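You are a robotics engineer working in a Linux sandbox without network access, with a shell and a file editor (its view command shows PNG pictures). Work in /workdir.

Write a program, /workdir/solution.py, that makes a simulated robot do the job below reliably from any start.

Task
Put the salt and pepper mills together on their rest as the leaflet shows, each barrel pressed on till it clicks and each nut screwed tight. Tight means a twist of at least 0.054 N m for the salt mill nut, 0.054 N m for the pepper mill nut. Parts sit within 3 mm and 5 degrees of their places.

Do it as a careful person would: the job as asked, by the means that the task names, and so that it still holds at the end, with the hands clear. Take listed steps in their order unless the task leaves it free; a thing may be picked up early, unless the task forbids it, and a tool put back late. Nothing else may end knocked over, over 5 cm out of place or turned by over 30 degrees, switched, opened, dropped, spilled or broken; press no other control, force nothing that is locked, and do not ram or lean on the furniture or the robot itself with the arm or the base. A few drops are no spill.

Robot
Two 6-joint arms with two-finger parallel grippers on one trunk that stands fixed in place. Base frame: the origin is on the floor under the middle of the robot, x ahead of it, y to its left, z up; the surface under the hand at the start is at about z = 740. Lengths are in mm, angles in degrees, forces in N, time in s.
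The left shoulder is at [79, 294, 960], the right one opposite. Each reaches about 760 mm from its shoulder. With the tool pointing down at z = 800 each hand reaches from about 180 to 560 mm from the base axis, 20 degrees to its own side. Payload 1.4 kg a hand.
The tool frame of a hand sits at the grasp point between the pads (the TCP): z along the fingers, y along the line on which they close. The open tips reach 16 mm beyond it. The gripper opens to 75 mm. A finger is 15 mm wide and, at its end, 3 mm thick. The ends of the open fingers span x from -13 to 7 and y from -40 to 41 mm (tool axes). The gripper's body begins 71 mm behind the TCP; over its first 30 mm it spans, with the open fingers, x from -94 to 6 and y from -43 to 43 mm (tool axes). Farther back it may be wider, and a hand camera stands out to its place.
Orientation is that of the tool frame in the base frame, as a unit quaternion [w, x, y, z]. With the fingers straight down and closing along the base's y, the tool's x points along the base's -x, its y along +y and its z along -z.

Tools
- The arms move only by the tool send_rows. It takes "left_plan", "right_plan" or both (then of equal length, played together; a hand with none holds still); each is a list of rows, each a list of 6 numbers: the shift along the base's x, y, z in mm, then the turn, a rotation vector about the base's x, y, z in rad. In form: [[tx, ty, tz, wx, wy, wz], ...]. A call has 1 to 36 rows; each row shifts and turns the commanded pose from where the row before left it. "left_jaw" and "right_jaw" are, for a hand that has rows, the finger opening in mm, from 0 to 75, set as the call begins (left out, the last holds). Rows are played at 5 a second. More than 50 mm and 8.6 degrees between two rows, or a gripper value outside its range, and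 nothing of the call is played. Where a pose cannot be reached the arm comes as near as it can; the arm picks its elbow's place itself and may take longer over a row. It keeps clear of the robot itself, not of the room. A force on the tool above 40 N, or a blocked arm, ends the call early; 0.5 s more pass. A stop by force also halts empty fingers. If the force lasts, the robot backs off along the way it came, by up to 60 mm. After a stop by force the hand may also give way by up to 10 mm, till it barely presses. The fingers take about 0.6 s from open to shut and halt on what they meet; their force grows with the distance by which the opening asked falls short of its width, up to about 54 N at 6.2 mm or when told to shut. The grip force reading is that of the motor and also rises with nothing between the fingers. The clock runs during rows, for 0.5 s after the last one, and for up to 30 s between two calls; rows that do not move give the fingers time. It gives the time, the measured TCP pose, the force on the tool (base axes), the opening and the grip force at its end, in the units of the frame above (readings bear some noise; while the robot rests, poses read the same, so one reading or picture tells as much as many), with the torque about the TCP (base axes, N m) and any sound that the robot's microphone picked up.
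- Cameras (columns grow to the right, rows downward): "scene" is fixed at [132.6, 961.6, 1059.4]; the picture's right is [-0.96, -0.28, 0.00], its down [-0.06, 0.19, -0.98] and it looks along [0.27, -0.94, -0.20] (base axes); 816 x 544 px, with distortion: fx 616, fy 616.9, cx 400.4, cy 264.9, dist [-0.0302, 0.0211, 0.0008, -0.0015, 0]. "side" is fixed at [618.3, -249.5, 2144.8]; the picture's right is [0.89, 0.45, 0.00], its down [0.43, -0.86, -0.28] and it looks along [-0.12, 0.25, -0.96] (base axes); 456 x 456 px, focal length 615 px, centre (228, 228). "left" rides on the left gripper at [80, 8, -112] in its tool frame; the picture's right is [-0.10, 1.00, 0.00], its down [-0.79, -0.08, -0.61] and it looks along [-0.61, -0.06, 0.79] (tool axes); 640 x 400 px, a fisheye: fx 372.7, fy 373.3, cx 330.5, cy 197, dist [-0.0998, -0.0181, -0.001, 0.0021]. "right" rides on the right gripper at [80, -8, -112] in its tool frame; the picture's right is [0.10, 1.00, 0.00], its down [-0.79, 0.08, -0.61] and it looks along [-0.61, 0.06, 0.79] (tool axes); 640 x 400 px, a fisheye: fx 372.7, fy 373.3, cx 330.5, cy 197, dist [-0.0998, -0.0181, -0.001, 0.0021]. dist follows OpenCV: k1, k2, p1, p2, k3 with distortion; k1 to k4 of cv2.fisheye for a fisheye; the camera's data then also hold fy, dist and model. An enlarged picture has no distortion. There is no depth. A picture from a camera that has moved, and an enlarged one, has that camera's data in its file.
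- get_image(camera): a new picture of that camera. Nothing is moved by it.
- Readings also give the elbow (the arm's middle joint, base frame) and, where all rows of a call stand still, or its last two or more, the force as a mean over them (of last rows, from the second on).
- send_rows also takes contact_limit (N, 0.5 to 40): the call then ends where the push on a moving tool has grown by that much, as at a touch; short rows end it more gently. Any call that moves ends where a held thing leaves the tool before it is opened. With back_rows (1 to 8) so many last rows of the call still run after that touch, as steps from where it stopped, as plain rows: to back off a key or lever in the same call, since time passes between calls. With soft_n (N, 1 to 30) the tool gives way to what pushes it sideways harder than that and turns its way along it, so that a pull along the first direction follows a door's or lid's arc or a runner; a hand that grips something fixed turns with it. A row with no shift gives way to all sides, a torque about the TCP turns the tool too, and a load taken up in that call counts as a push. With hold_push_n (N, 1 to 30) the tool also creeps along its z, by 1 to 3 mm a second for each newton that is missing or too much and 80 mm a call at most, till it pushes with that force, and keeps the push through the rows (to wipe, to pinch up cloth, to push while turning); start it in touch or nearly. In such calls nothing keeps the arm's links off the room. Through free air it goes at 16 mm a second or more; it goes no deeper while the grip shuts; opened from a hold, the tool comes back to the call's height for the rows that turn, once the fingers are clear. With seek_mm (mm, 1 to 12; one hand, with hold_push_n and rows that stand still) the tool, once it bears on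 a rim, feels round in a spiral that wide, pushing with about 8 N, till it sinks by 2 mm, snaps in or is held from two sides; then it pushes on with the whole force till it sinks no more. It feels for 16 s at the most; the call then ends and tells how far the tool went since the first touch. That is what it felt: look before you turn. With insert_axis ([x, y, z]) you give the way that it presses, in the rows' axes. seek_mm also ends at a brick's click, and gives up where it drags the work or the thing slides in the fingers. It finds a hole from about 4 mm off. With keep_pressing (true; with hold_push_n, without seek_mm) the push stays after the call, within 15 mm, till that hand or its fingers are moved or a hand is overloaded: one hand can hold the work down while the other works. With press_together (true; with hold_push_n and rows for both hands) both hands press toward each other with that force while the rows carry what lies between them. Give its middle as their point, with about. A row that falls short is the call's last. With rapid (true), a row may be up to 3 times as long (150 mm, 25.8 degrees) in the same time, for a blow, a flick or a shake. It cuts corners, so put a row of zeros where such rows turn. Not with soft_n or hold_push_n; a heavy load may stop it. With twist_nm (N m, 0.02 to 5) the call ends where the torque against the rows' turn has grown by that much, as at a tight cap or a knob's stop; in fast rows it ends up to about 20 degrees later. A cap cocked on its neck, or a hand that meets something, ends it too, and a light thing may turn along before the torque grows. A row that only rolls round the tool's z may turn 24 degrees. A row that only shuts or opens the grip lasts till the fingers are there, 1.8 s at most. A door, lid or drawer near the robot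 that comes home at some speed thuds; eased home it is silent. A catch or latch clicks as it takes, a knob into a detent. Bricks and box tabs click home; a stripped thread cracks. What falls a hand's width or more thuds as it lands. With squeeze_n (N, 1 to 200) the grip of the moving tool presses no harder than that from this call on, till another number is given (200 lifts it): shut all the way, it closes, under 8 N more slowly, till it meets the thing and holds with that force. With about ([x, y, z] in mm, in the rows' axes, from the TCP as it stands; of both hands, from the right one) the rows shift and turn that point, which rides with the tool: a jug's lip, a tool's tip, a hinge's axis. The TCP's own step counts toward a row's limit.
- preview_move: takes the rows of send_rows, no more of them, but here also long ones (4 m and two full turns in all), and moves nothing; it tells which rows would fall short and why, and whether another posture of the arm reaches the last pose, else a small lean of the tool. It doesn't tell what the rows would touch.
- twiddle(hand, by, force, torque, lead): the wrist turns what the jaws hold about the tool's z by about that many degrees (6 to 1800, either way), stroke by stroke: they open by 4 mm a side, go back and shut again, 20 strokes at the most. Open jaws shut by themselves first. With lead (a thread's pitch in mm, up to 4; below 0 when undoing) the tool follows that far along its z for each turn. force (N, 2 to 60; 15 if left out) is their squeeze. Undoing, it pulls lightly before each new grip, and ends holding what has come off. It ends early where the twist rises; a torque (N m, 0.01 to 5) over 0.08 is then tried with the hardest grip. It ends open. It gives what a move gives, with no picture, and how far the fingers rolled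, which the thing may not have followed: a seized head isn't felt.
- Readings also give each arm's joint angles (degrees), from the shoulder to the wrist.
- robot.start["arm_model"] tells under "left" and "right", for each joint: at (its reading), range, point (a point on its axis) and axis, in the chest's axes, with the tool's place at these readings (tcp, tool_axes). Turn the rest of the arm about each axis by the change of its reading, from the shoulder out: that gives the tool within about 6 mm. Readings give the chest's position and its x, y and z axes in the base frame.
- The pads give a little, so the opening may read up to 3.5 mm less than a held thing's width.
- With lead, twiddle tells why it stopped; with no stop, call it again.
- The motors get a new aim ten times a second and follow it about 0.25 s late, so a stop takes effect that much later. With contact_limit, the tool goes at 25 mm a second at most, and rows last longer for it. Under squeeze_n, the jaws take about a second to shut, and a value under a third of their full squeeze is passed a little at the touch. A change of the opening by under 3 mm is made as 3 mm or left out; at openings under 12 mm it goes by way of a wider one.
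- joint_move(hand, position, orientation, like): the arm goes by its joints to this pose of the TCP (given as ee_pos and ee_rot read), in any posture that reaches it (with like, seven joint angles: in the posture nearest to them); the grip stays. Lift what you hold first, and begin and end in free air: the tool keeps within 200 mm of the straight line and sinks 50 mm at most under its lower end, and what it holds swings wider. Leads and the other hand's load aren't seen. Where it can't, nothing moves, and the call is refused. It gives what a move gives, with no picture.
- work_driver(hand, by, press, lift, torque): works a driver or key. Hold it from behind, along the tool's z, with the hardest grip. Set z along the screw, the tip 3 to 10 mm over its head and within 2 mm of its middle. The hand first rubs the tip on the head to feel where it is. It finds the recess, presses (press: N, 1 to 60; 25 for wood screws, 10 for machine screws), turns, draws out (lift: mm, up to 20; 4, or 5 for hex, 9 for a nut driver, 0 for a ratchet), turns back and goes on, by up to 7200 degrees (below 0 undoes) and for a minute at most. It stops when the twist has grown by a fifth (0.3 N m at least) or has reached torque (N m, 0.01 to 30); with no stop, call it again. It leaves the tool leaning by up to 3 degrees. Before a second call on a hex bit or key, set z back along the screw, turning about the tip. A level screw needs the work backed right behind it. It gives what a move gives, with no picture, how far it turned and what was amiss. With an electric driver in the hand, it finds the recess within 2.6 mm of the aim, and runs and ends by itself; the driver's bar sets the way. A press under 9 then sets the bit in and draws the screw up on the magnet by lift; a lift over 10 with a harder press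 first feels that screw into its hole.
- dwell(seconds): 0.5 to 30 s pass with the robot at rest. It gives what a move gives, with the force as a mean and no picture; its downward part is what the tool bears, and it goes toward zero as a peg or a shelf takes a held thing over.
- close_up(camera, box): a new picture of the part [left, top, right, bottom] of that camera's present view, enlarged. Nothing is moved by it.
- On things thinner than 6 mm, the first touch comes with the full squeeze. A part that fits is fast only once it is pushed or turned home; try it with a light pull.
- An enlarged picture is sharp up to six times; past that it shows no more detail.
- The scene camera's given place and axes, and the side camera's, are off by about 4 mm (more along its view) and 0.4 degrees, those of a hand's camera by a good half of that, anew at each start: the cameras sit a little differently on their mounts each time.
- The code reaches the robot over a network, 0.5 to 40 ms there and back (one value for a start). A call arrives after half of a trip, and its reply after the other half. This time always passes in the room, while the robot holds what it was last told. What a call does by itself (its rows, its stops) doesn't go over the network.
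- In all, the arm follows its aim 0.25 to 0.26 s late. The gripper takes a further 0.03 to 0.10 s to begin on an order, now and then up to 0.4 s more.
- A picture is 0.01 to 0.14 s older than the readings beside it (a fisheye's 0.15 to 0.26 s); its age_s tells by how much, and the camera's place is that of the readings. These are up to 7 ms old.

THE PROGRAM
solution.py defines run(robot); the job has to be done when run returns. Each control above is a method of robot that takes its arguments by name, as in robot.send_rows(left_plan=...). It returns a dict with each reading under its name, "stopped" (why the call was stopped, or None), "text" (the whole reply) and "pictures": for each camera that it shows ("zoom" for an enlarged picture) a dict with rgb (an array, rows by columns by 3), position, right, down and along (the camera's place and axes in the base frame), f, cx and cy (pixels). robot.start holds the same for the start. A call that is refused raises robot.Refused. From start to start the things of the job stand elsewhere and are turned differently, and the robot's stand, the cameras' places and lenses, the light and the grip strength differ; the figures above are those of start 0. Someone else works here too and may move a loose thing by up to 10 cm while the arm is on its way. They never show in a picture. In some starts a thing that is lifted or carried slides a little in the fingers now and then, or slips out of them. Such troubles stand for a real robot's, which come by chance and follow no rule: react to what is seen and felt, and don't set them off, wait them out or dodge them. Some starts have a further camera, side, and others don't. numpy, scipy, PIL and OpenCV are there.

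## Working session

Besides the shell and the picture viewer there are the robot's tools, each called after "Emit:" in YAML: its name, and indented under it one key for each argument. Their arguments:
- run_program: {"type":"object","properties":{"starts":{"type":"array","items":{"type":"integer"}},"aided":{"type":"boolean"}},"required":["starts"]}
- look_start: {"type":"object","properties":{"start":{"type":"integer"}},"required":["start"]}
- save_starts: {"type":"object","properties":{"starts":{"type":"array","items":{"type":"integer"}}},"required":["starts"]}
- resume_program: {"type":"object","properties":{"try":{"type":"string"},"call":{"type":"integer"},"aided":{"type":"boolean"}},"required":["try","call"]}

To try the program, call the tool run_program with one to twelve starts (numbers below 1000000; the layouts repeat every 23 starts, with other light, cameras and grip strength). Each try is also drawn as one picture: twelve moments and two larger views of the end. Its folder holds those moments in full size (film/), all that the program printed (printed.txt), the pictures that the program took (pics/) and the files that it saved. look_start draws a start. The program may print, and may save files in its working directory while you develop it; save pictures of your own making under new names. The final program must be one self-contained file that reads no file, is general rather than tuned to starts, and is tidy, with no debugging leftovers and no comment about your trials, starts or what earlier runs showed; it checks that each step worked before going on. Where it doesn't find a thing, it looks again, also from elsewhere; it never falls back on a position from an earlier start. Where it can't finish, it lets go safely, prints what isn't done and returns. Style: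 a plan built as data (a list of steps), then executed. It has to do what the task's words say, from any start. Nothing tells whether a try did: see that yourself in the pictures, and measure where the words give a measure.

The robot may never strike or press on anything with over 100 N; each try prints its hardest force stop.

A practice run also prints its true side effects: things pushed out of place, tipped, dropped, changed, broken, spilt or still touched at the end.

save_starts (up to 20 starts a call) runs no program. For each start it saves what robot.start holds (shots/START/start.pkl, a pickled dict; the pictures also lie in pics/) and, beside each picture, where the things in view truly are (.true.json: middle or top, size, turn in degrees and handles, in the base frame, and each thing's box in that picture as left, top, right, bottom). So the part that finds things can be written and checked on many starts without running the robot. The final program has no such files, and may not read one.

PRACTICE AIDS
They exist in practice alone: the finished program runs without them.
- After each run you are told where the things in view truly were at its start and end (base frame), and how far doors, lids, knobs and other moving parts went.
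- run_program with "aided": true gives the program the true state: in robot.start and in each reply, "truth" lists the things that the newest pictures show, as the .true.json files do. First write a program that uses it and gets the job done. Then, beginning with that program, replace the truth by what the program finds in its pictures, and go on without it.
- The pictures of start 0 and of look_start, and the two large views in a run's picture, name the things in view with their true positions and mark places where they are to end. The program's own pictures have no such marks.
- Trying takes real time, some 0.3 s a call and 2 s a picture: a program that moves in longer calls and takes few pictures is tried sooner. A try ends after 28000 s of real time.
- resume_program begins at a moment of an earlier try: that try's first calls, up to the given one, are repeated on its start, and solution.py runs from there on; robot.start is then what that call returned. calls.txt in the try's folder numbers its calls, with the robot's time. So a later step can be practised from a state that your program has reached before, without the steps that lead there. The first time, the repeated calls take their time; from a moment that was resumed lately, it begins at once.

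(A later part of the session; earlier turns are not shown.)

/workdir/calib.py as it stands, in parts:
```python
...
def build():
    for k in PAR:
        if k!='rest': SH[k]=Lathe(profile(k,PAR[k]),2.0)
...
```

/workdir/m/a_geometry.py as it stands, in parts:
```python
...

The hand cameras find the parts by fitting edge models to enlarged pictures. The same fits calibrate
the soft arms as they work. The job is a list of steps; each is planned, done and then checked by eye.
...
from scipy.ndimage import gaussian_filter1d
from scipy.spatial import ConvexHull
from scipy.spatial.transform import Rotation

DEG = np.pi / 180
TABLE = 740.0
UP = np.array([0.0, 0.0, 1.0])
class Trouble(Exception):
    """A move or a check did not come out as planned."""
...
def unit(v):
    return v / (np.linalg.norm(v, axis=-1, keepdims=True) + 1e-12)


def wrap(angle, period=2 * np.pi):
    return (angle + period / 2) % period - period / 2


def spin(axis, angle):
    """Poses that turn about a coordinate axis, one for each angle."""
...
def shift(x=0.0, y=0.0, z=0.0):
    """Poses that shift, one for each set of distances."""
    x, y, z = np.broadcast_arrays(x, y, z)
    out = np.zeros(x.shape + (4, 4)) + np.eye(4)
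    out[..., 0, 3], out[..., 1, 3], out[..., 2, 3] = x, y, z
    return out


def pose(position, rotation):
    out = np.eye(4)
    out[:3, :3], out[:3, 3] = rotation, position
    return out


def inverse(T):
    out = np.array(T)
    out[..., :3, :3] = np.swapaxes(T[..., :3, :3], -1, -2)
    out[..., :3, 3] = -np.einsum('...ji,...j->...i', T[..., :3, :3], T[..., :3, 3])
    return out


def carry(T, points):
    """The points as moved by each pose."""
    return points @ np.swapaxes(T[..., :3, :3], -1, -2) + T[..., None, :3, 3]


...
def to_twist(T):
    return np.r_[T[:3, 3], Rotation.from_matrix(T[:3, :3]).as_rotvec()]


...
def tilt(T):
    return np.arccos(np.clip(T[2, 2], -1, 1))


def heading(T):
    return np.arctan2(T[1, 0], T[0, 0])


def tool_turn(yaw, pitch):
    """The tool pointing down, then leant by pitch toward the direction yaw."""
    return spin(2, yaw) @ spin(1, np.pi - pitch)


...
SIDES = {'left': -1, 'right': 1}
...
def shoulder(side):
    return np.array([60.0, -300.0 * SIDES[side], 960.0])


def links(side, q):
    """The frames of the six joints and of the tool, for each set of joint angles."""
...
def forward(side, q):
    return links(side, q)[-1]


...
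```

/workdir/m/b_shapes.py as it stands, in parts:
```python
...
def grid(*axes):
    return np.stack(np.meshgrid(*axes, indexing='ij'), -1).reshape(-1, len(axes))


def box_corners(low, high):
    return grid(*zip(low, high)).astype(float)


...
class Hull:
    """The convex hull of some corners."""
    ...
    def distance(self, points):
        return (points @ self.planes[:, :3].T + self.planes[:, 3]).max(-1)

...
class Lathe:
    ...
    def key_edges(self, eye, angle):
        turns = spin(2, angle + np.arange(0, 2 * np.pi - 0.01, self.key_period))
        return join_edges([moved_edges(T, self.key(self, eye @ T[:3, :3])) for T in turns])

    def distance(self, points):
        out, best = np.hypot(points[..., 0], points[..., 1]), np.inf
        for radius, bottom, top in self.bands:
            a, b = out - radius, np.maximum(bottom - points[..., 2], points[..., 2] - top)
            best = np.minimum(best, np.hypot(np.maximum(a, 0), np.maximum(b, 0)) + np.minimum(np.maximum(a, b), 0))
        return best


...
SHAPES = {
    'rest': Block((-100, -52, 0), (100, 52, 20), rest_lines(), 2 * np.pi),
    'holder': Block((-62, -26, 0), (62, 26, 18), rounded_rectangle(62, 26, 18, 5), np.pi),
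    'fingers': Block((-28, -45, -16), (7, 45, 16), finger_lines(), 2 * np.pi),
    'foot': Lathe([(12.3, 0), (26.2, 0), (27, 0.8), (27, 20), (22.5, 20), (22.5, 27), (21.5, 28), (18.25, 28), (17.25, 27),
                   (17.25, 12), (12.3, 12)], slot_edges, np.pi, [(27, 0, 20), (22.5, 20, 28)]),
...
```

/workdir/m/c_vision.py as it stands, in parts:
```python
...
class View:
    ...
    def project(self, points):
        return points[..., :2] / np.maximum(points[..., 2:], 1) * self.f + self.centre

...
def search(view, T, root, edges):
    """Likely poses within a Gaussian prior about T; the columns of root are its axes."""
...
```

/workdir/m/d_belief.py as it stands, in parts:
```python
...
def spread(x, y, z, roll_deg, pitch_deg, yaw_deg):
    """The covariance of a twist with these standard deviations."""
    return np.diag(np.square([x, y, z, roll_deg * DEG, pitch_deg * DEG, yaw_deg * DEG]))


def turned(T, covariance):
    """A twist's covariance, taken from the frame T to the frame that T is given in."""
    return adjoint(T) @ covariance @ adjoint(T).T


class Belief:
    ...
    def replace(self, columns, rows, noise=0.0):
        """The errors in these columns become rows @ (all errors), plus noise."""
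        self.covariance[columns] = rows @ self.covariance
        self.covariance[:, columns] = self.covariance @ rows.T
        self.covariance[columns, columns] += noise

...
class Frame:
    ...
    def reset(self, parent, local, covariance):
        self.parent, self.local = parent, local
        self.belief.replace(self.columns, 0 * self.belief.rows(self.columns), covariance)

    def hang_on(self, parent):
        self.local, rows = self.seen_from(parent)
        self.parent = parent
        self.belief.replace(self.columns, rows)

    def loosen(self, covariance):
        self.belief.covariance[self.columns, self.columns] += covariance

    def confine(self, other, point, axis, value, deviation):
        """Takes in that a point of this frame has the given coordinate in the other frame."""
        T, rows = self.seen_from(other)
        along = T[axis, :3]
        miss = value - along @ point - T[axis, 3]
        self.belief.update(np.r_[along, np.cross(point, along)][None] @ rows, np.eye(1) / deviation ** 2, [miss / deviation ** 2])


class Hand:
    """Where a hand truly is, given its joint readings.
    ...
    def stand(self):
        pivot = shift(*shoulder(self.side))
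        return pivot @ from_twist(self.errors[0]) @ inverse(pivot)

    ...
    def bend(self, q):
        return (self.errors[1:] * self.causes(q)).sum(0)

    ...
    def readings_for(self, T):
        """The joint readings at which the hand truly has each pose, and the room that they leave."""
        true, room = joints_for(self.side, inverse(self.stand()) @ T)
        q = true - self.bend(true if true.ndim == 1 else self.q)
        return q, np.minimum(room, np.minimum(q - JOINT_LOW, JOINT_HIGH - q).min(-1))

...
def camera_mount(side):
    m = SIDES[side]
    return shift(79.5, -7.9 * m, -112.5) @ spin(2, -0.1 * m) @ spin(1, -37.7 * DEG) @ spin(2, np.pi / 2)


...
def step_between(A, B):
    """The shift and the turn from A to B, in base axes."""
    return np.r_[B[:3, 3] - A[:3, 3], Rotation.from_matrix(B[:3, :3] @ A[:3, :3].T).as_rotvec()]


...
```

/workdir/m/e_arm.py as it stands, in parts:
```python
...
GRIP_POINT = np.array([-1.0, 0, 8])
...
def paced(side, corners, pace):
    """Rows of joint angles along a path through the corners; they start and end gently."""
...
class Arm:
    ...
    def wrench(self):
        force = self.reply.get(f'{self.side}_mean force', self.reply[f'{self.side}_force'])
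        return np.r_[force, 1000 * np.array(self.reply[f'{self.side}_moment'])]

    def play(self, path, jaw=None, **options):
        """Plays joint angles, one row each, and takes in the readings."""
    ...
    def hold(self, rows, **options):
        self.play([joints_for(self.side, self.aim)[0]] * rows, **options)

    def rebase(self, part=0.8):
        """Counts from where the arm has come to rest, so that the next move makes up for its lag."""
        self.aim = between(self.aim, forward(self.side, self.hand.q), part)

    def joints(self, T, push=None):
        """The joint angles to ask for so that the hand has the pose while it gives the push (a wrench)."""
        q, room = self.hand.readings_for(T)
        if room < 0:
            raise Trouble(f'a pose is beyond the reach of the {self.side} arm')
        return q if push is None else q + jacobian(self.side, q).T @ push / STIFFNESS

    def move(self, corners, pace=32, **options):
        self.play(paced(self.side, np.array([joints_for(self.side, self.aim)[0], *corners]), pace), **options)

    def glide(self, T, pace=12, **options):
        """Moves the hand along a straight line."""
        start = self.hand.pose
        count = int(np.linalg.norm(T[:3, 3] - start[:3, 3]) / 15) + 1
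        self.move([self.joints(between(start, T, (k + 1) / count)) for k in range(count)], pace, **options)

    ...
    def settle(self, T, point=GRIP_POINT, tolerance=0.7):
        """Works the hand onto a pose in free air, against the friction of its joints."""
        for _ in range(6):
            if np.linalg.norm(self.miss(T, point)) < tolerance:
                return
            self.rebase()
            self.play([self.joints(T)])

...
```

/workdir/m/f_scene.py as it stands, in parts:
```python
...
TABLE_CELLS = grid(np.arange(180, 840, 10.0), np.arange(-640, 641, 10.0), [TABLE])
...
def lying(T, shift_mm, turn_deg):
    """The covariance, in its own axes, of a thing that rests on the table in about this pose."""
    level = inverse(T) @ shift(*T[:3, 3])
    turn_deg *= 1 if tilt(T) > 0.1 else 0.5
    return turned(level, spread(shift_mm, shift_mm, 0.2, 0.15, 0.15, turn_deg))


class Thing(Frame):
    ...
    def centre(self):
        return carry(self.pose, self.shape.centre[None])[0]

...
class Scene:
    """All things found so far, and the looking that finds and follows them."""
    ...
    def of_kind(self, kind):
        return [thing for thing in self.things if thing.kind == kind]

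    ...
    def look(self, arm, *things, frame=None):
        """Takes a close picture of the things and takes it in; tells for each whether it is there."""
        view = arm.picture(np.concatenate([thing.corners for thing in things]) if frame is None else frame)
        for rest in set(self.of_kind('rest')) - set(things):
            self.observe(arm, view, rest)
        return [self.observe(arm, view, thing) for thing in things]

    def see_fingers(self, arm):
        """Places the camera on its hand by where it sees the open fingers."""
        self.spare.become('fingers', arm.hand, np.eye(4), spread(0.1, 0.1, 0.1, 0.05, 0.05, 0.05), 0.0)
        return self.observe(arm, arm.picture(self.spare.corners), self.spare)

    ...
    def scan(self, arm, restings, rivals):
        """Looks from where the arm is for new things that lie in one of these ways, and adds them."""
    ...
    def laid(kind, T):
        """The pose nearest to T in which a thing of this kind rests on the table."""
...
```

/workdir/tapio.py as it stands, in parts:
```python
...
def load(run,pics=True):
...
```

View /workdir/pics/m.png

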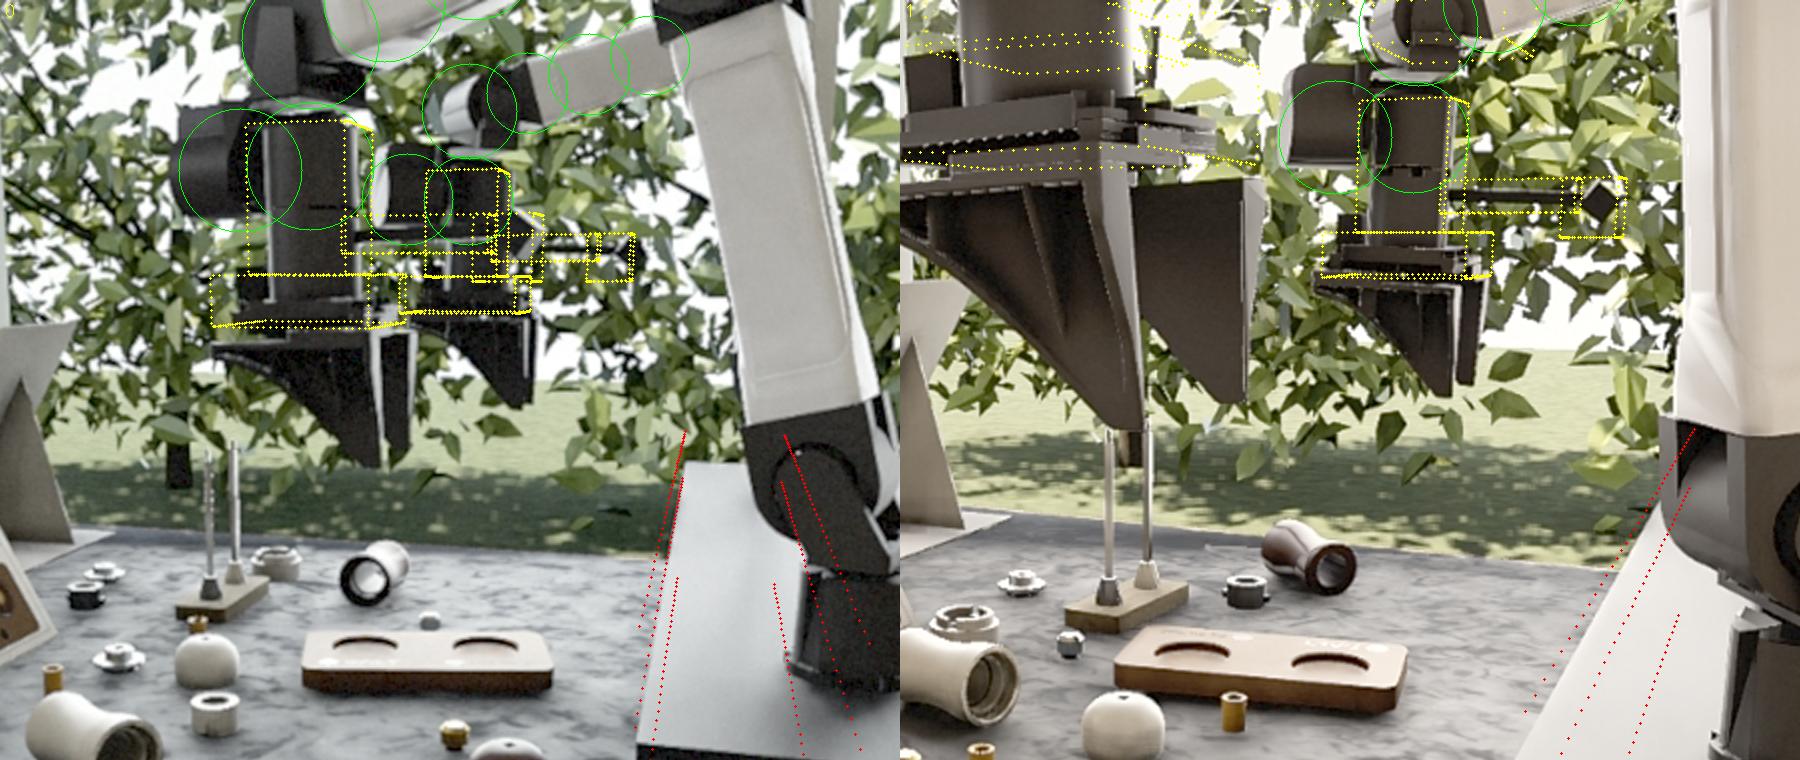

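```bash
cd /workdir && cat > m/g_planner.py <<'E'
from f_scene import *


# ---------------------------------------------------------------- choosing grasps, places and paths

PITCHES, BEARINGS = np.meshgrid(np.arange(-147, 148, 6) * DEG, np.arange(36) * 10 * DEG, indexing='ij')
GRASPS = tool_turn(BEARINGS, PITCHES) @ shift(*-GRIP_POINT)
TURNS = spin(2, BEARINGS[0])
BODY_HULLS = [PALM_HULL, Hull(box_corners((-75, -30, -190), (-13, 30, -101))), Hull(box_corners((-20, -14, -136), (72, 14, -114)))]
CAMERA_CORNERS = box_corners((-13, -13, -23), (13, 13, 2))
LINK_BALLS = ((2, (-60, 0, 130), 32), (2, (-60, 0, 190), 30), (3, (0, 0, 0), 38), (3, (-55, 0, 74), 40), (3, (0, 0, 74), 38))
SHELF_FRONT, SHELF_TOP = 172, 900
BARE = 0.035
DETOUR = 7.0

# A place for a part: its pose, the heights above it that the hand passes, the things that the fingers
# may come close to there, and what the rest of the way costs for each of the TURNS of the part.
Place = namedtuple('Place', 'pose rises beside onward')


def short_of(value, wanted, scale):
    return (np.maximum(wanted - value, 0) / scale) ** 2


def skins(things):
    return np.concatenate([np.empty((0, 3))] + [carry(thing.pose, thing.shape.skin) for thing in things])


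def link_balls(arm, q):
    frames = links(arm.side, q)
    return [(carry(arm.hand.stand() @ frames[k], np.array([centre], float)), radius) for k, centre, radius in LINK_BALLS]


def hand_corners(arm, opening):
    """The corners of the fingers, and those of the rest of the hand."""
    finger = np.concatenate([hull.corners for hull in FINGER_HULLS]) + [0, opening / 2, 0]
    body = [hull.corners for hull in BODY_HULLS] + [carry(arm.camera.local, CAMERA_CORNERS)]
    return np.r_[finger, finger * [1, -1, 1]], np.concatenate(body)


def gaps(arm, T, q, opening, points, off_fingers=True):
    """For each pose, the least distance from the arm to the points; off_fingers marks those that count for the fingers."""
    local = carry(inverse(T), points)
    near = ((local - [-10, 0, -85]) ** 2).sum(-1) < 150 ** 2
    X = local[near]
    beside = np.c_[X[:, 0], np.abs(X[:, 1]) - opening / 2, X[:, 2]]
    to_fingers = np.where(np.broadcast_to(off_fingers, near.shape)[near], np.minimum(*(hull.distance(beside) for hull in FINGER_HULLS)), 99)
    to_body = [hull.distance(X) for hull in BODY_HULLS + [Hull(carry(arm.camera.local, CAMERA_CORNERS))]]
    gap = np.full(near.shape, 50.0)
    gap[near] = np.min([to_fingers] + to_body, axis=0)
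    gap, high = gap.min(1, initial=50), points[points[:, 2] > TABLE + 45]
    for centres, radius in link_balls(arm, q):
        gap = np.minimum(gap, cdist(centres[:, 0], high).min(1, initial=999) - radius)
    return gap


class Planner:
    def __init__(self, scene, arms):
        self.scene, self.arms = scene, arms
        self.floor, self.span = 920.0, (-450.0, 450.0)
        self.strangers = np.empty((0, 3))

    def take_stock(self):
        """Opens the space over the table once all parts are found, and notes what else stands there."""
        known, busy = skins(self.scene.things), self.scene.busy
        busy[cdist(TABLE_CELLS[:, :2], known[:, :2]).min(1) < 28] = 0
        cells = TABLE_CELLS[np.isfinite(busy) & (busy > BARE) & (TABLE_CELLS[:, :2] % 20 == 0).all(1)]
        self.strangers = np.concatenate([cells + height * UP for height in (20, 60)])
        self.floor, self.span = TABLE, (min(-450, known[:, 1].min() - 70), max(450, known[:, 1].max() + 70))

    def obstacles(self, arm):
        """The things, and points on the other arm."""
        other = next(other for other in self.arms if other is not arm)
        points = [carry(other.hand.pose, np.concatenate(hand_corners(other, other.opening)))]
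        points += [centre + radius * np.r_[np.eye(3), -np.eye(3)] for centre, radius in link_balls(other, other.hand.q)]
        return [thing for thing in self.scene.things if thing is not arm.held], np.concatenate(points)

    def clearance(self, arm, T, q, opening, beside=(), absent=()):
        """For each pose, the least distance to any thing, the table or the limits of the free space."""
        things, other_arm = self.obstacles(arm)
        far = np.r_[skins(thing for thing in things if thing not in [*beside, *absent]), other_arm]
        points = np.r_[far, skins(thing for thing in things if thing in beside and thing not in absent)]
        gap = gaps(arm, T, q, opening, points, np.arange(len(points)) < len(far))
        fingers, body = (carry(T, corners) for corners in hand_corners(arm, opening))
        x, y, z = np.moveaxis(np.concatenate([fingers + 7 * UP, body], 1), -1, 0)
        limits = [z - self.floor, np.maximum(x - SHELF_FRONT, z - SHELF_TOP), y - self.span[0], self.span[1] - y]
        return np.minimum(gap, np.min(limits, axis=(0, 2)))

    def strain(self, arm, T, opening, beside=(), absent=(), sight=None):
        """A cost for each pose of the hand, infinite where it cannot go; sight is a point that it should see."""
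        q, room = arm.hand.readings_for(T)
        cost = np.full(len(T), np.inf)
        able = np.flatnonzero((room > 2 * DEG) & (carry(T, np.concatenate(hand_corners(arm, opening)))[..., 2].min(1) > self.floor - 5))
        if not len(able):
            return cost
        gap = self.clearance(arm, T[able], q[able], opening, beside, absent)
        able, gap = able[gap > 2.5], gap[gap > 2.5]
        T, q = T[able], q[able]
        cost[able] = short_of(room[able], 12 * DEG, 7 * DEG) + short_of(gap, 14, 6) + (q[:, 5] / 2.2) ** 2 + (q[:, 4] - np.pi / 2) ** 2
        cost[able] += 2 * (gaps(arm, T, q, opening, self.strangers, False) < 8)
        if sight is not None:
            points = skins(thing for thing in self.obstacles(arm)[0] if thing not in [*beside, *absent])
            eyes = (T @ arm.camera.local)[:, :3, 3]
            for part in (0.2, 0.4, 0.55, 0.7, 0.82):
                cost[able] += 0.8 * (cdist(eyes + part * (sight - eyes), points).min(1, initial=99) < 15)
        return cost

    def strain_at(self, arm, part, place, T):
        """The cost of each pose of a hand that takes the part from the place or brings it there."""
        opening = min(75, PARTS[part.kind].width + 14)
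        cost = self.strain(arm, T, opening, [part, *place.beside], [part], carry(place.pose, part.shape.centre[None])[0])
        for rise in place.rises:
            able = np.isfinite(cost)
            cost[able] = np.maximum(cost[able], self.strain(arm, shift(z=rise) @ T[able], opening, [part, *place.beside], [part]))
        return cost + ((np.arccos(np.clip(-T[:, 2, 2], -1, 1)) - 20 * DEG) / (35 * DEG)) ** 2

    def grasp_costs(self, part, place):
        """The cost of each grasp by each arm, with the part at the place."""
        T = (place.pose @ shift(z=PARTS[part.kind].grip) @ GRASPS).reshape(-1, 4, 4)
        costs = np.full((2, len(T)), np.inf)
        sound = np.isfinite(self.grasp_faults(part)).ravel()
        costs[:, sound] = [self.strain_at(arm, part, place, T[sound]) for arm in self.arms]
        return costs.reshape(2, *PITCHES.shape)

    @staticmethod
    def grasp_faults(part):
        """The cost of each grasp as such: the part has to stay off the palm and in sight, and its lugs off the pads."""
        held = inverse(shift(z=PARTS[part.kind].grip) @ GRASPS[:, 0])
        gap = np.min([hull.distance(carry(held, part.shape.skin)).min(1) for hull in BODY_HULLS], axis=0)
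        bottom = held[:, :3, 3] - camera_mount('left')[:3, 3]
        cost = np.where(gap > 5, short_of(np.arctan2(-bottom[:, 0], bottom[:, 2]), 14 * DEG, 4 * DEG), np.inf)[:, None] + 0 * BEARINGS
        if part.kind == 'ring':
            aside = np.abs(wrap(BEARINGS, np.pi))
            cost = cost + np.where(aside < 45 * DEG, (aside / (35 * DEG)) ** 2, np.inf)
        return cost

    def free_places(self, part):
        """Places on the bare table where the part can be set down on its way."""
        others = skins(thing for thing in self.scene.things if thing is not part)
        taken = np.r_[others, TABLE_CELLS[self.scene.busy > BARE]]
        room = cKDTree(taken[:, :2]).query(TABLE_CELLS[:, :2])[0]
        places = []
        for resting in part.shape.restings[:1] + [T for T in part.shape.restings if part.kind == 'barrel' and abs(T[2, 2]) < 0.1]:
            lies = tilt(resting) > 0.1
            wide = np.hypot(*carry(resting, part.shape.skin)[:, :2].T).max()
            for wish in ((330, 0), (450, 0), (560, 0), (330, 200), (330, -200), (470, 230), (470, -230)):
                merit = np.where(room > wide + 14, 1.5 * np.minimum(room, 80) - np.linalg.norm(TABLE_CELLS[:, :2] - wish, axis=1), -np.inf)
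                for bearing in np.array([-45, 0, 45] if lies else [0]) * DEG:
                    if np.isfinite(merit.max()):
                        places.append(Place(shift(*TABLE_CELLS[merit.argmax()]) @ spin(2, bearing) @ resting, [HOVER], [], None))
        return places

    def plan(self, part, origin, goal):
        """The arm and the grasp for the next leg of the part's way to the goal, and the places where that leg may end."""
        def turned_costs(place):
            costs = self.grasp_costs(part, place).astype(np.float32)
            return np.stack([np.roll(costs, -k, axis=-1) for k in range(len(TURNS))])

        def cheapest(costs, place):
            return (costs + place.onward[:, None, None, None]).min(0)

        faults = self.grasp_faults(part)
        first, onward, stops = self.grasp_costs(part, origin) + faults, cheapest(turned_costs(goal), goal), []
        if (first + onward).min() > DETOUR + 5:
            stops = self.free_places(part)
            tables = [turned_costs(stop) for stop in stops]
            for _ in range(2):
                stops = [stop._replace(onward=(costs + faults + onward).min((1, 2, 3)) + DETOUR) for stop, costs in zip(stops, tables)]
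                onward = np.min([onward] + [cheapest(costs, stop) for stop, costs in zip(stops, tables)], axis=0)
        total = first + onward
        if not np.isfinite(total.min()):
            raise Trouble(f'no way is found to bring the {part.kind} to its place')
        which, *grasp = np.unravel_index(total.argmin(), total.shape)
        note('plan', part, self.arms[which], grasp, first[which][tuple(grasp)], total.min(), len(stops))
        return self.arms[which], shift(z=PARTS[part.kind].grip) @ GRASPS[tuple(grasp)], [goal] + stops

    def choose_place(self, arm, places):
        """The best of the places for the part as it sits in the hand, and its pose there."""
        part, options = arm.held, []
        for place in places:
            poses = place.pose @ TURNS @ spin(2, -part.key)
            costs, able = place.onward.astype(float), np.isfinite(place.onward)
            if able.any():
                costs[able] += self.strain_at(arm, part, place, poses[able] @ inverse(part.local))
                options.append((costs.min(), place, poses[costs.argmin()]))
        cost, place, T = min(options, key=lambda option: option[0], default=(np.inf, None, None))
        if not np.isfinite(cost):
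            raise Trouble(f'the {part.kind} cannot be brought anywhere as it is held')
        return place, T

    def vantage(self, arm, point, distance, yaw, pitch, beside=()):
        """The cost and the pose of a hand whose camera sees the point from about this distance and direction."""
        options = grid(np.arange(-100, 101, 12.5) * DEG, np.arange(-18, 55, 8) * DEG, distance + np.array([0, 50, 110, 180]))
        ahead = arm.camera.local[:3, 3] + options[:, 2:] * [-np.sin(23 * DEG), 0, np.cos(23 * DEG)]
        T = shift(*point) @ tool_turn(options[:, 0], options[:, 1]) @ shift(*-ahead.T)
        cost = (((options - [yaw, pitch, distance]) / [25 * DEG, 15 * DEG, 70]) ** 2).sum(1)
        cost += self.strain(arm, T, 75, beside, sight=point)
        able = np.isfinite(cost)
        if able.any():
            cost[able] += short_of(self.clearance(arm, T[able], arm.hand.readings_for(T[able])[0], 75), 30, 8)
        return cost.min(), T[cost.argmin()]

    @staticmethod
    def way_up(arm, T, level):
        """Joint angles that raise the hand to the level, drawing in and leaning no more than it must."""
        inward = unit((shoulder(arm.side) - T[:3, 3]) * [1, 1, 0])
        options = grid(np.arange(-40, 241, 20.0), np.arange(0, 51, 10) * DEG)
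        options = options[np.argsort(np.abs(options[:, 0]) + 150 * options[:, 1])]
        poses = shift(*(T[:3, 3] + options[:, :1] * inward).T)
        poses[:, :3, :3] = Rotation.from_rotvec(options[:, 1:] * np.cross(UP, inward)).as_matrix() @ T[:3, :3]
        corners = []
        for rise in np.linspace(0, level - T[2, 3], max(0, int((level - T[2, 3]) / 45) + 2))[1:] if level > T[2, 3] else []:
            q, room = arm.hand.readings_for(shift(z=rise) @ poses)
            corners.append(q[(room > 4 * DEG).argmax()])
        return corners

    def route(self, arm, goal, opening):
        """The corners of a joint path to the goal that keeps well clear of everything."""
        options = []
        for level in (0, 830, 890, 945, 1000, 1055):
            corners = [*self.way_up(arm, arm.hand.pose, level), *self.way_up(arm, goal, level)[::-1], arm.joints(goal)]
            q = np.r_[[arm.hand.q], paced(arm.side, np.array([arm.hand.q, *corners]), 14)]
            bends = np.linspace(arm.hand.bend(q[0]), arm.hand.bend(q[-1]), len(q))
            T = arm.hand.stand() @ forward(arm.side, q + bends)
            gap = self.clearance(arm, T, q, opening)
            if arm.held:
                things, other_arm = self.obstacles(arm)
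                held, shape = T @ arm.held.local, arm.held.shape
                gap = np.minimum(gap, shape.distance(carry(inverse(held), np.r_[skins(things), other_arm])).min(1))
                gap = np.minimum(gap, carry(held, shape.skin)[..., 2].min(1) - TABLE)
            ends = [gap[k] + 0.3 * np.linalg.norm(T[:, :3, 3] - T[k, :3, 3], axis=1) for k in (0, -1)]
            shortfall = (np.minimum(np.minimum(*ends), 28) - gap).max()
            if gap.min() > min(4, gap[0] - 1, gap[-1] - 1):
                crossing = (gaps(arm, T, q, opening, self.strangers) < 20).mean()
                options.append((len(q) / 25 + (max(shortfall, 0) / 5) ** 2 + 8 * crossing, corners))
        if not options:
            raise Trouble(f'no free path is found for the {arm.side} arm')
        return min(options, key=lambda option: option[0])[1]
E
python3 - <<'E'
s=open('/workdir/m/a_geometry.py').read()
s=s.replace("from scipy.spatial import ConvexHull\n","from scipy.spatial import ConvexHull, cKDTree\nfrom scipy.spatial.distance import cdist\n")
open('/workdir/m/a_geometry.py','w').write(s)
s=open('/workdir/m/b_shapes.py').read()
s+='''
# How each part is handled. seat: its height over the floor of the recess. marks: the heights above the seat
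# at which it is lined up, each with the thing that it enters next. let_go: the height from which it slides
# home by itself. grip: the height on the part at which it is taken. width: its width there.
Handling = namedtuple('Handling', 'seat marks let_go grip width')
PARTS = {
    'foot': Handling(0, [(14, 'rest')], 0, 17.5, 54),
    'shaft': Handling(3, [(32, 'foot'), (9, 'foot')], 0, 72, 6),
    'ring': Handling(12, [(148, 'shaft'), (21, 'foot')], 4, 19, 34),
    'sleeve': Handling(31, [(128, 'shaft')], 10, 13, 15),
    'barrel': Handling(20, [(142, 'shaft'), (19, 'foot')], 0, 46, 46),
    'collar': Handling(97, [(62, 'shaft'), (12, 'barrel')], 0, 18, 24),
    'head': Handling(107, [(52, 'shaft')], 0, 14, 52),
    'nut': Handling(143, [(16, 'shaft')], 0, 12, 19.6),
}
HOVER = 40
'''
open('/workdir/m/b_shapes.py','w').write(s)
E
cat > m/h_job.py <<'E'
from g_planner import *


# ---------------------------------------------------------------- the work

SURVEY = [(x, y, pitch) for y, order in ((120, 1), (370, -1))
          for x, pitch in ((280, -10), (390, 2), (470, 15), (500, 28))[::order]]
COUNTS = {'holder': 1, **{kind: 2 for kind in PARTS}}
USUAL_RESTINGS = [(kind, SHAPES[kind].restings[kind == 'barrel']) for kind in COUNTS if kind != 'shaft']


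class Mill:
    def __init__(self, name, x):
        self.name, self.recess = name, shift(x, 9.5, 12)
        self.parts = {}


class Job:
    def __init__(self, robot):
        self.scene = Scene()
        self.arms = [Arm(robot, self.scene.belief, side) for side in ('right', 'left')]
        self.planner = Planner(self.scene, self.arms)
        self.mills = {'salt': Mill('salt', -50), 'pepper': Mill('pepper', 50)}

    @property
    def rest(self):
        return self.scene.of_kind('rest')[0]

    # -- getting about

    def travel(self, arm, T, jaw=None):
        for other in self.arms:
            if other is not arm and not other.parked and not other.held:
                self.park(other)
        self.go(arm, T, jaw)

    def go(self, arm, T, jaw=None):
        arm.move(self.planner.route(arm, T, max(arm.opening, jaw or 0)), jaw=jaw)
        arm.rebase(0.5)

    def park(self, arm):
        self.go(arm, shift(250, -370 * SIDES[arm.side], 990) @ tool_turn(0, 0))
        arm.parked = True

    def see(self, arm, *things, frame=None):
        """Looks at the things; each has to be there."""
        for thing, seen in zip(things, self.scene.look(arm, *things, frame=frame)):
            if seen is False:
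                raise Trouble(f'the {thing.kind} is not where it should be')

    # -- finding the things

    def survey_poses(self):
        return [(arm, shift(x, -y * SIDES[arm.side], 970) @ tool_turn(0, pitch * DEG)) for arm in self.arms for x, y, pitch in SURVEY]

    def find_rest(self):
        for arm in self.arms:
            self.go(arm, shift(300, -300 * SIDES[arm.side], 980) @ tool_turn(0, 0), 75)
            self.scene.see_fingers(arm)
        for arm, T in sorted(self.survey_poses(), key=lambda view: (abs(view[1][1, 3]), abs(view[1][0, 3] - 380) // 60)):
            self.travel(arm, T)
            self.scene.scan(arm, [('rest', np.eye(4))], [('rest', np.eye(4))])
            if self.scene.of_kind('rest'):
                return
        raise Trouble('the rest is not found')

    def calibrate(self):
        """Each hand looks at the rest from three sides, which shows how its arm truly stands."""
        for arm in sorted(self.arms, key=lambda arm: arm.parked):
            bearing = np.arctan2(*(self.rest.centre - shoulder(arm.side))[1::-1])
            for yaw, pitch in ((-35, 20), (0, 0), (35, 20)):
                self.travel(arm, self.planner.vantage(arm, self.rest.centre, 330, bearing + yaw * DEG, pitch * DEG)[1])
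                self.see(arm, self.rest)
            self.scene.see_fingers(arm)

    def find_parts(self):
        for arm, T in sorted(self.survey_poses(), key=lambda view: view[0].parked):
            self.travel(arm, T)
            self.scene.scan(arm, USUAL_RESTINGS, USUAL_RESTINGS)
        note('things', self)
        for kind, count in COUNTS.items():
            found = sorted(self.scene.of_kind(kind), key=lambda thing: -np.mean(thing.supports))
            if len(found) < count:
                raise Trouble(f'a {kind} is not found')
            for thing in found[count:]:
                self.scene.things.remove(thing)
        self.planner.take_stock()

    def choose_part(self, mill, kind):
        """The part of this kind that belongs to the mill: the paler one is the salt mill's."""
        pair = sorted(self.scene.of_kind(kind), key=lambda thing: np.mean(thing.tones))
        free = [thing for thing in pair if all(thing is not other.parts.get(kind) for other in self.mills.values())]
        return free[-1] if mill.name == 'salt' else free[0]

    # -- taking and setting down

    def take(self, arm, part, grasp, rise):
        """Comes down on the part from rise above it and grips it; False if it has to be planned anew."""
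        handling, planned = PARTS[part.kind], part.keyed_pose @ grasp
        self.travel(arm, shift(z=rise) @ planned, handling.width + 16)
        self.see(arm, part)
        change = step_between(planned, part.keyed_pose @ grasp)
        if np.linalg.norm(change[:3]) > 6 or (part.kind in ('ring', 'barrel') and np.linalg.norm(change[3:]) > 8 * DEG):
            return False
        grasp = inverse(part.pose) @ part.keyed_pose @ grasp if part.kind == 'ring' else inverse(part.pose) @ aligned_copy(planned, part, grasp)
        arm.glide(shift(z=14) @ part.pose @ grasp)
        arm.rebase()
        self.see(arm, part)
        arm.glide(shift(z=3) @ part.pose @ grasp, 6)
        arm.rebase()
        arm.play([arm.joints(part.pose @ grasp)])
        arm.settle(part.pose @ grasp)
        self.grip(arm, part)
        return True

    def grip(self, arm, part):
        handling = PARTS[part.kind]
        arm.hold(6, jaw=0, squeeze_n=25)
        note('grip', arm, part)
        if not handling.width - 4.5 < arm.opening < handling.width + 3:
            arm.hold(4, jaw=handling.width + 16)
            raise Trouble(f'the {part.kind} is not between the fingers')
        part.hang_on(arm.hand)
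        at_pads = inverse(part.local) @ shift(*GRIP_POINT)
        part.loosen(turned(at_pads, spread(0.5, 3, 0.3, 2, 0.7, 0.7)))
        for along in (-8, 8):
            part.confine(arm.hand, np.array([0, 0, handling.grip + along]), 1, 0, 0.15)
        part.doubt = turned(at_pads, spread(2.5, 0.3, 2.5, 1, 5, 1))
        arm.held = part

    def let_go(self, arm):
        arm.rebase(1)
        arm.hold(4, jaw=PARTS[arm.held.kind].width + 14)
        arm.held = None

    def lower(self, arm, pose_at, top, bottom):
        """Lowers the held part; returns the height at which it meets something, or None."""
        height = top
        while height > bottom:
            far = top - height > 11 and height - bottom > 12
            height = bottom + 6 if far else max(bottom, height - 3)
            T = pose_at(height) @ inverse(arm.held.local)
            if far:
                arm.glide(T, contact_limit=10)
            else:
                arm.play([arm.joints(T)])
            lag = arm.miss(T)[2]
            note('lower', arm, height, T)
            if lag > 2.2:
                return height + lag
            arm.rebase(0.6)
        return None

    def set_down(self, arm, T):
        part = arm.held
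        self.travel(arm, shift(z=HOVER) @ T @ inverse(part.local))
        self.see(arm, part)
        arm.glide(shift(z=8) @ T @ inverse(part.local))
        arm.rebase()
        self.lower(arm, lambda height: shift(z=height) @ T, 8, -9)
        self.let_go(arm)
        T = self.scene.laid(part.kind, part.pose)
        part.reset(None, T, lying(T, 2, 2))
        part.doubt = lying(T, 8, 6)
        arm.glide(shift(z=HOVER) @ arm.hand.pose)
        self.see(arm, part)

    # -- building the mills

    def seat_pose(self, mill, kind):
        """Where the part belongs, turned as its key asks."""
        guide = {'ring': 'foot', 'head': 'shaft'}.get(kind)
        T = self.rest.pose @ mill.recess @ shift(z=PARTS[kind].seat)
        return shift(*T[:3, 3]) @ spin(2, heading(mill.parts[guide].keyed_pose) if guide else 0.0)

    def goal(self, mill, kind):
        handling, T = PARTS[kind], self.seat_pose(mill, kind)
        onward = np.zeros(len(TURNS))
        if kind in ('ring', 'head'):
            onward[np.abs(wrap(BEARINGS[0], SHAPES[kind].key_period)) > 0.01] = np.inf
        if kind == 'foot':
            out = min((T[:3, 3] - shoulder(side) for side in SIDES), key=np.linalg.norm)
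            onward = (wrap(BEARINGS[0] - np.arctan2(out[1], out[0]), np.pi) / (40 * DEG)) ** 2
        rises = np.linspace(0, handling.marks[0][0] + 12, 3)[1:] - handling.let_go
        return Place(shift(z=handling.let_go) @ T, rises, [self.rest, *mill.parts.values()], onward)

    def on_axis(self, mill, part, guide, turn, height):
        """The upright pose of the part at a height above its seat, on the axis of the guide."""
        seat = self.seat_pose(mill, part.kind)
        axis = self.rest.pose @ mill.recess if guide == 'rest' else mill.parts[guide].pose
        place = axis[:3, 3] + axis[:3, 2] * (seat[2, 3] + height - axis[2, 3]) / axis[2, 2]
        if part.kind in ('ring', 'head'):
            turn += wrap(heading(seat) - part.key - turn, part.shape.key_period)
        return shift(*place) @ spin(2, turn)

    def line_up(self, arm, mill, guide, turn, height):
        part = arm.held
        guides = [self.rest] if guide == 'rest' else [mill.parts[guide]]
        for _ in range(3):
            T = self.on_axis(mill, part, guide, turn, height)
            around = carry(T, box_corners((-30, -30, -30), (30, 30, min(50, part.shape.height))))
            self.see(arm, part, *guides, frame=around)
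            T = self.on_axis(mill, part, guide, turn, height) @ inverse(part.local)
            miss = np.linalg.norm(arm.miss(T, part.local[:3, 3])[:2])
            note('line_up', arm, T, part)
            if miss > 2:
                arm.glide(T, 3)
            arm.settle(T, part.local[:3, 3])
            if miss < 1.5:
                return

    def insert(self, arm, mill, turn):
        part = arm.held
        handling = PARTS[part.kind]
        top, guide = handling.marks[0]
        self.travel(arm, self.on_axis(mill, part, guide, turn, top + 12) @ inverse(part.local))
        self.see(arm, part)
        arm.glide(self.on_axis(mill, part, guide, turn, top) @ inverse(part.local), 5)
        arm.rebase()
        for (top, guide), (bottom, next_guide) in itertools.pairwise([*handling.marks, (handling.let_go or -6, None)]):
            self.line_up(arm, mill, guide, turn, top)

            def pose_at(height):
                return self.on_axis(mill, part, guide if top - height < 15 else next_guide or guide, turn, height)

            met = self.lower(arm, pose_at, top, bottom)
            note('met', arm, met)
            if met is not None and met > handling.let_go + 2.5:
                raise Trouble(f'the {part.kind} is held up {met:.0f} mm above its seat')
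        self.let_go(arm)
        self.seat(mill, part)
        arm.glide(shift(z=22) @ arm.hand.pose)
        self.see(arm, part)
        note('seated', self, mill, part)
        arm.glide(shift(z=handling.marks[0][0] - handling.let_go - 10) @ arm.hand.pose, 20)

    def seat(self, mill, part):
        """From now on the part is taken to sit in the mill."""
        base = mill.parts.get('foot', self.rest)
        local = (mill.recess if base is self.rest else shift(z=PARTS[part.kind].seat))
        local = local @ spin(2, heading(inverse(base.pose @ local) @ part.pose))
        part.reset(base, local, spread(0.6, 0.6, 1.0, 0.8, 0.8, 0))
        part.doubt = spread(1, 1, 4, 2, 2, 0)
        mill.parts[part.kind] = part

    def fit_part(self, mill, kind):
        mill = self.mills[mill]
        part = self.choose_part(mill, kind)
        for _ in range(5):
            goal = self.goal(mill, kind)
            beside = [part.parent] if part.parent else []
            arm, grasp, places = self.planner.plan(part, Place(part.keyed_pose, [HOVER], beside, None), goal)
            if not self.take(arm, part, grasp, HOVER):
                continue
            arm.glide(shift(z=28) @ arm.hand.pose, 8)
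            self.see(arm, part)
            place, T = self.planner.choose_place(arm, places)
            if place is goal:
                return self.insert(arm, mill, heading(T))
            self.set_down(arm, T)
        raise Trouble(f'the {kind} did not get to its place')


def aligned_copy(planned, part, grasp):
    """The grasp on the part as it now lies, turned about the part's axis to where it was planned."""
    return part.pose @ spin(2, heading(inverse(part.pose) @ planned @ inverse(grasp))) @ grasp


Step = namedtuple('Step', 'words action arguments')
PLAN = [Step('find the rest', Job.find_rest, ()), Step('calibrate the arms', Job.calibrate, ()), Step('find the parts', Job.find_parts, ())]
PLAN += [Step(f"fit the {mill} mill's {kind}", Job.fit_part, (mill, kind)) for kind in PARTS for mill in ('salt', 'pepper')]


def run(robot):
    job = Job(robot)
    for step in PLAN:
        step.action(job, *step.arguments)
E
cat > dev.py <<'E'
# ---- development harness (never part of the final program)
import pickle, time, sys, io, os, traceback
np.set_printoptions(precision=1,suppress=True,linewidth=220)
LOG=None; STATE=dict(view=None,n=0,im=None,tap=None)
def log(*a):
    global LOG
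    if LOG is None: LOG=open('log.txt','w')
    t=STATE['tap']; print(f"[{t.n if t else 0}]",*a,file=LOG,flush=True)
class Tap:
    def __init__(s,robot,n=0):
        s.robot=robot; s.start=robot.start; s.Refused=robot.Refused; s.f=open('tap.pkl','wb'); s.n=n; s.t={}; STATE['tap']=s; s.clock=0
        s.put('start',{},robot.start)
    def put(s,name,kw,r):
        r=dict(r); r['pictures']={k:dict(v,rgb=None) for k,v in r.get('pictures',{}).items()}
        pickle.dump((name,kw,r),s.f); s.f.flush()
    def __getattr__(s,name):
        def call(**kw):
            t=time.time(); r=getattr(s.robot,name)(**kw); s.n+=1; a=s.t.setdefault(name,[0,0]); a[0]+=1; a[1]+=round(time.time()-t,1)
            s.put(name,kw,r); s.clock=r.get('clock',s.clock)
            extra=[l for l in r['text'].split('\n') if re.search('sound|click|thud|crack|leant|reach|slid|left the|heard',l)]
            if r['stopped'] or (extra and name!='preview_move'): log('!!',name,r['stopped'],' | '.join(extra)[:300])
            return r
        return call
def canvas(view):
    if STATE['view'] is not view:
        STATE['view']=view; STATE['n']+=1; STATE['im']=(255*(view.rgb[...,::-1]/255.)**.7).astype(np.uint8).copy(); STATE['row']=0
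    return STATE['im']
def draw(view,T,points,col,text=None):
    im=canvas(view)
    for u in view.project(carry(T,points)): im[max(0,min(639,int(u[1]+.5))):int(u[1]+2.5),max(0,int(u[0]+.5)):int(u[0]+2.5)]=col
    if text: STATE['row']+=1; cv2.putText(im,text,(4,640-20*STATE['row']+10),0,.65,(0,255,255),2)
    os.makedirs('v',exist_ok=True); cv2.imwrite(f"v/{STATE['n']:03d}.jpg",im,[cv2.IMWRITE_JPEG_QUALITY,85])
def tw(x): return np.r_[x[:3],np.degrees(x[3:])]
def note(tag,*a):
    if tag=='observe':
        arm,view,thing,F,moved=a; d=step_between(thing.pose,arm.camera.pose@F.pose)
        draw(view,F.pose,F.points,(0,255,0) if F.support>.3 else (0,0,255),f'{thing.kind} {F.support:.2f}')
        log(f"v{STATE['n']} {arm.side[0]} see {thing.kind} {F.support:.2f} s{F.surprise:.0f} n{len(F.points)} d{tw(d)[:5]}",'MOVED' if moved else '')
    elif tag=='key':
        view,thing,T,votes=a; draw(view,T,thing.shape.key_edges(inverse(T)[:3,3],thing.key).points,(255,0,255))
        v=np.roll(votes,-votes.argmax()); log(f"    key {thing.key/DEG:.1f} now {votes.argmax()*.5:.1f} peak {votes.max():.0f} next {v[16:-16].max():.0f} world {heading(thing.keyed_pose)/DEG:.1f}")
    elif tag=='inspect':
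        hint,best,close=a; canvas(close); draw(close,np.eye(4),np.zeros((0,3)),0,f'hint {hint.kind} {hint.support:.2f}')
        log(f"v{STATE['n']} inspect {hint.kind} {hint.support:.2f} at {hint.pose[:2,3]} ->",[(b.kind,round(float(b.support),2),round(float(b.evidence),1)) for b in best[:3]])
    elif tag=='things':
        for t in sorted(a[0].scene.things,key=lambda t:t.kind): log('THING',t.kind,t.centre,f'key {heading(t.keyed_pose)/DEG:.0f} sup',np.round(t.supports,2).tolist(),'tone',np.array(t.tones))
        for arm in a[0].arms: log(arm.side,*(arm.hand.errors/Hand.UNITS)[:2],arm.camera.local[:3,3])
        cv2.imwrite('busy.png',cv2.resize(np.clip(a[0].scene.busy.reshape(66,-1)*2500,0,255).astype(np.uint8)[::-1,::-1],None,fx=5,fy=5,interpolation=0))
    elif tag=='plan':
        part,arm,g,c1,c,n=a; log(f'PLAN {part.kind} at {part.centre} {arm.side} pitch {PITCHES[tuple(g)]/DEG:.0f} bearing {BEARINGS[tuple(g)]/DEG:.0f} pick {c1:.1f} total {c:.1f} stops {n}')
    elif tag=='grip':
        arm,part=a; log('grip',part.kind,arm.opening,'force',arm.wrench[:3],'pads on part',carry(inverse(part.pose)@arm.hand.pose,GRIP_POINT[None])[0])
    elif tag=='lower':
        arm,h,T=a; log(f'  lower {h:.1f} miss',arm.miss(T,arm.held.local[:3,3]),'F',arm.wrench[:3])
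    elif tag=='line_up':
        arm,T,part=a; log('line_up miss',arm.miss(T,part.local[:3,3]),'turn',tw(step_between(T,arm.hand.pose))[3:])
    elif tag=='met': log('met',a[1])
    elif tag=='seated':
        job,mill,part=a; log('SEATED',mill.name,part.kind,tw(to_twist(inverse(job.seat_pose(mill,part.kind))@part.pose))[:3],f'tilt {tilt(part.pose)/DEG:.1f}')
    else: log(tag,*a)
class Pk(pickle.Pickler):
    def persistent_id(s,o):
        if isinstance(o,Tap): return ('tap',)
        if isinstance(o,type) and globals().get(o.__name__) is o and o.__name__ in ('Job','Mill','Scene','Belief','Thing','Frame','Hand','Arm','Planner','Place'): return ('cls',o.__name__)
        if isinstance(o,(Hull,Lathe)): return ('shape',[k for k,v in SHAPES.items() if v is o][0])
class Un(pickle.Unpickler):
    def persistent_load(s,p): return STATE['tap'] if p[0]=='tap' else globals()[p[1]] if p[0]=='cls' else SHAPES[p[1]]
def checkpoint(job,name):
    for arm in job.arms: arm.reply=dict(arm.reply,pictures={})
    with open(f'ck_{name}.pkl','wb') as f: pickle.dump(STATE['tap'].n,f); Pk(f).dump(job)
def restore(robot,path):
    f=open(path,'rb'); n=pickle.load(f); Tap(robot,n); return Un(f).load()
E
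cat > x2.py <<'E'
def run(robot):
    t0=time.time(); first=0
    if RESUME: job=restore(robot,f'/workdir/runs/{RESUME[0]}/ck_{RESUME[1]}.pkl'); first=RESUME[1]
    else: job=Job(Tap(robot))
    try:
        for k,step in list(enumerate(PLAN))[first:LAST]:
            checkpoint(job,k); log('=====',k,step.words,f'clock {STATE["tap"].clock:.0f} real {time.time()-t0:.0f} cpu {time.process_time():.0f}')
            step.action(job,*step.arguments)
        checkpoint(job,k+1); log('===== end',k+1)
    except Exception as e:
        log(traceback.format_exc()[-900:]); print('FAIL',k,step.words,repr(e))
    print(STATE['tap'].t)
E
cat > build.py <<'E'
import sys,glob,re
# usage: build.py final | build.py driver.py LAST [run step]
src=''
for f in sorted(glob.glob('/workdir/m/[a-z]_*.py')):
    src+=re.sub(r'^from [a-z]_\w+ import \*\n','',open(f).read(),flags=re.M)
if sys.argv[1]=='final':
    src=re.sub(r'^ *note\(.*\)\n','',src,flags=re.M)
else:
    R=(sys.argv[3],int(sys.argv[4])) if len(sys.argv)>3 else None
    src+='\n'+open('/workdir/dev.py').read()+f'\nLAST={sys.argv[2]}\nRESUME={R!r}\n'+open('/workdir/'+sys.argv[1]).read()
    if R:
        import pickle; print('resume at call',pickle.load(open(f'/workdir/runs/{R[0]}/ck_{R[1]}.pkl','rb')))
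open('/workdir/solution.py','w').write(src); compile(src,'solution.py','exec'); print(len(src.split('\n')),'lines')
E
python3 build.py x2.py 3; python3 -m pyflakes solution.py 2>&1 | head
```

```text
1819 lines
python3.13: No module named pyflakes
```

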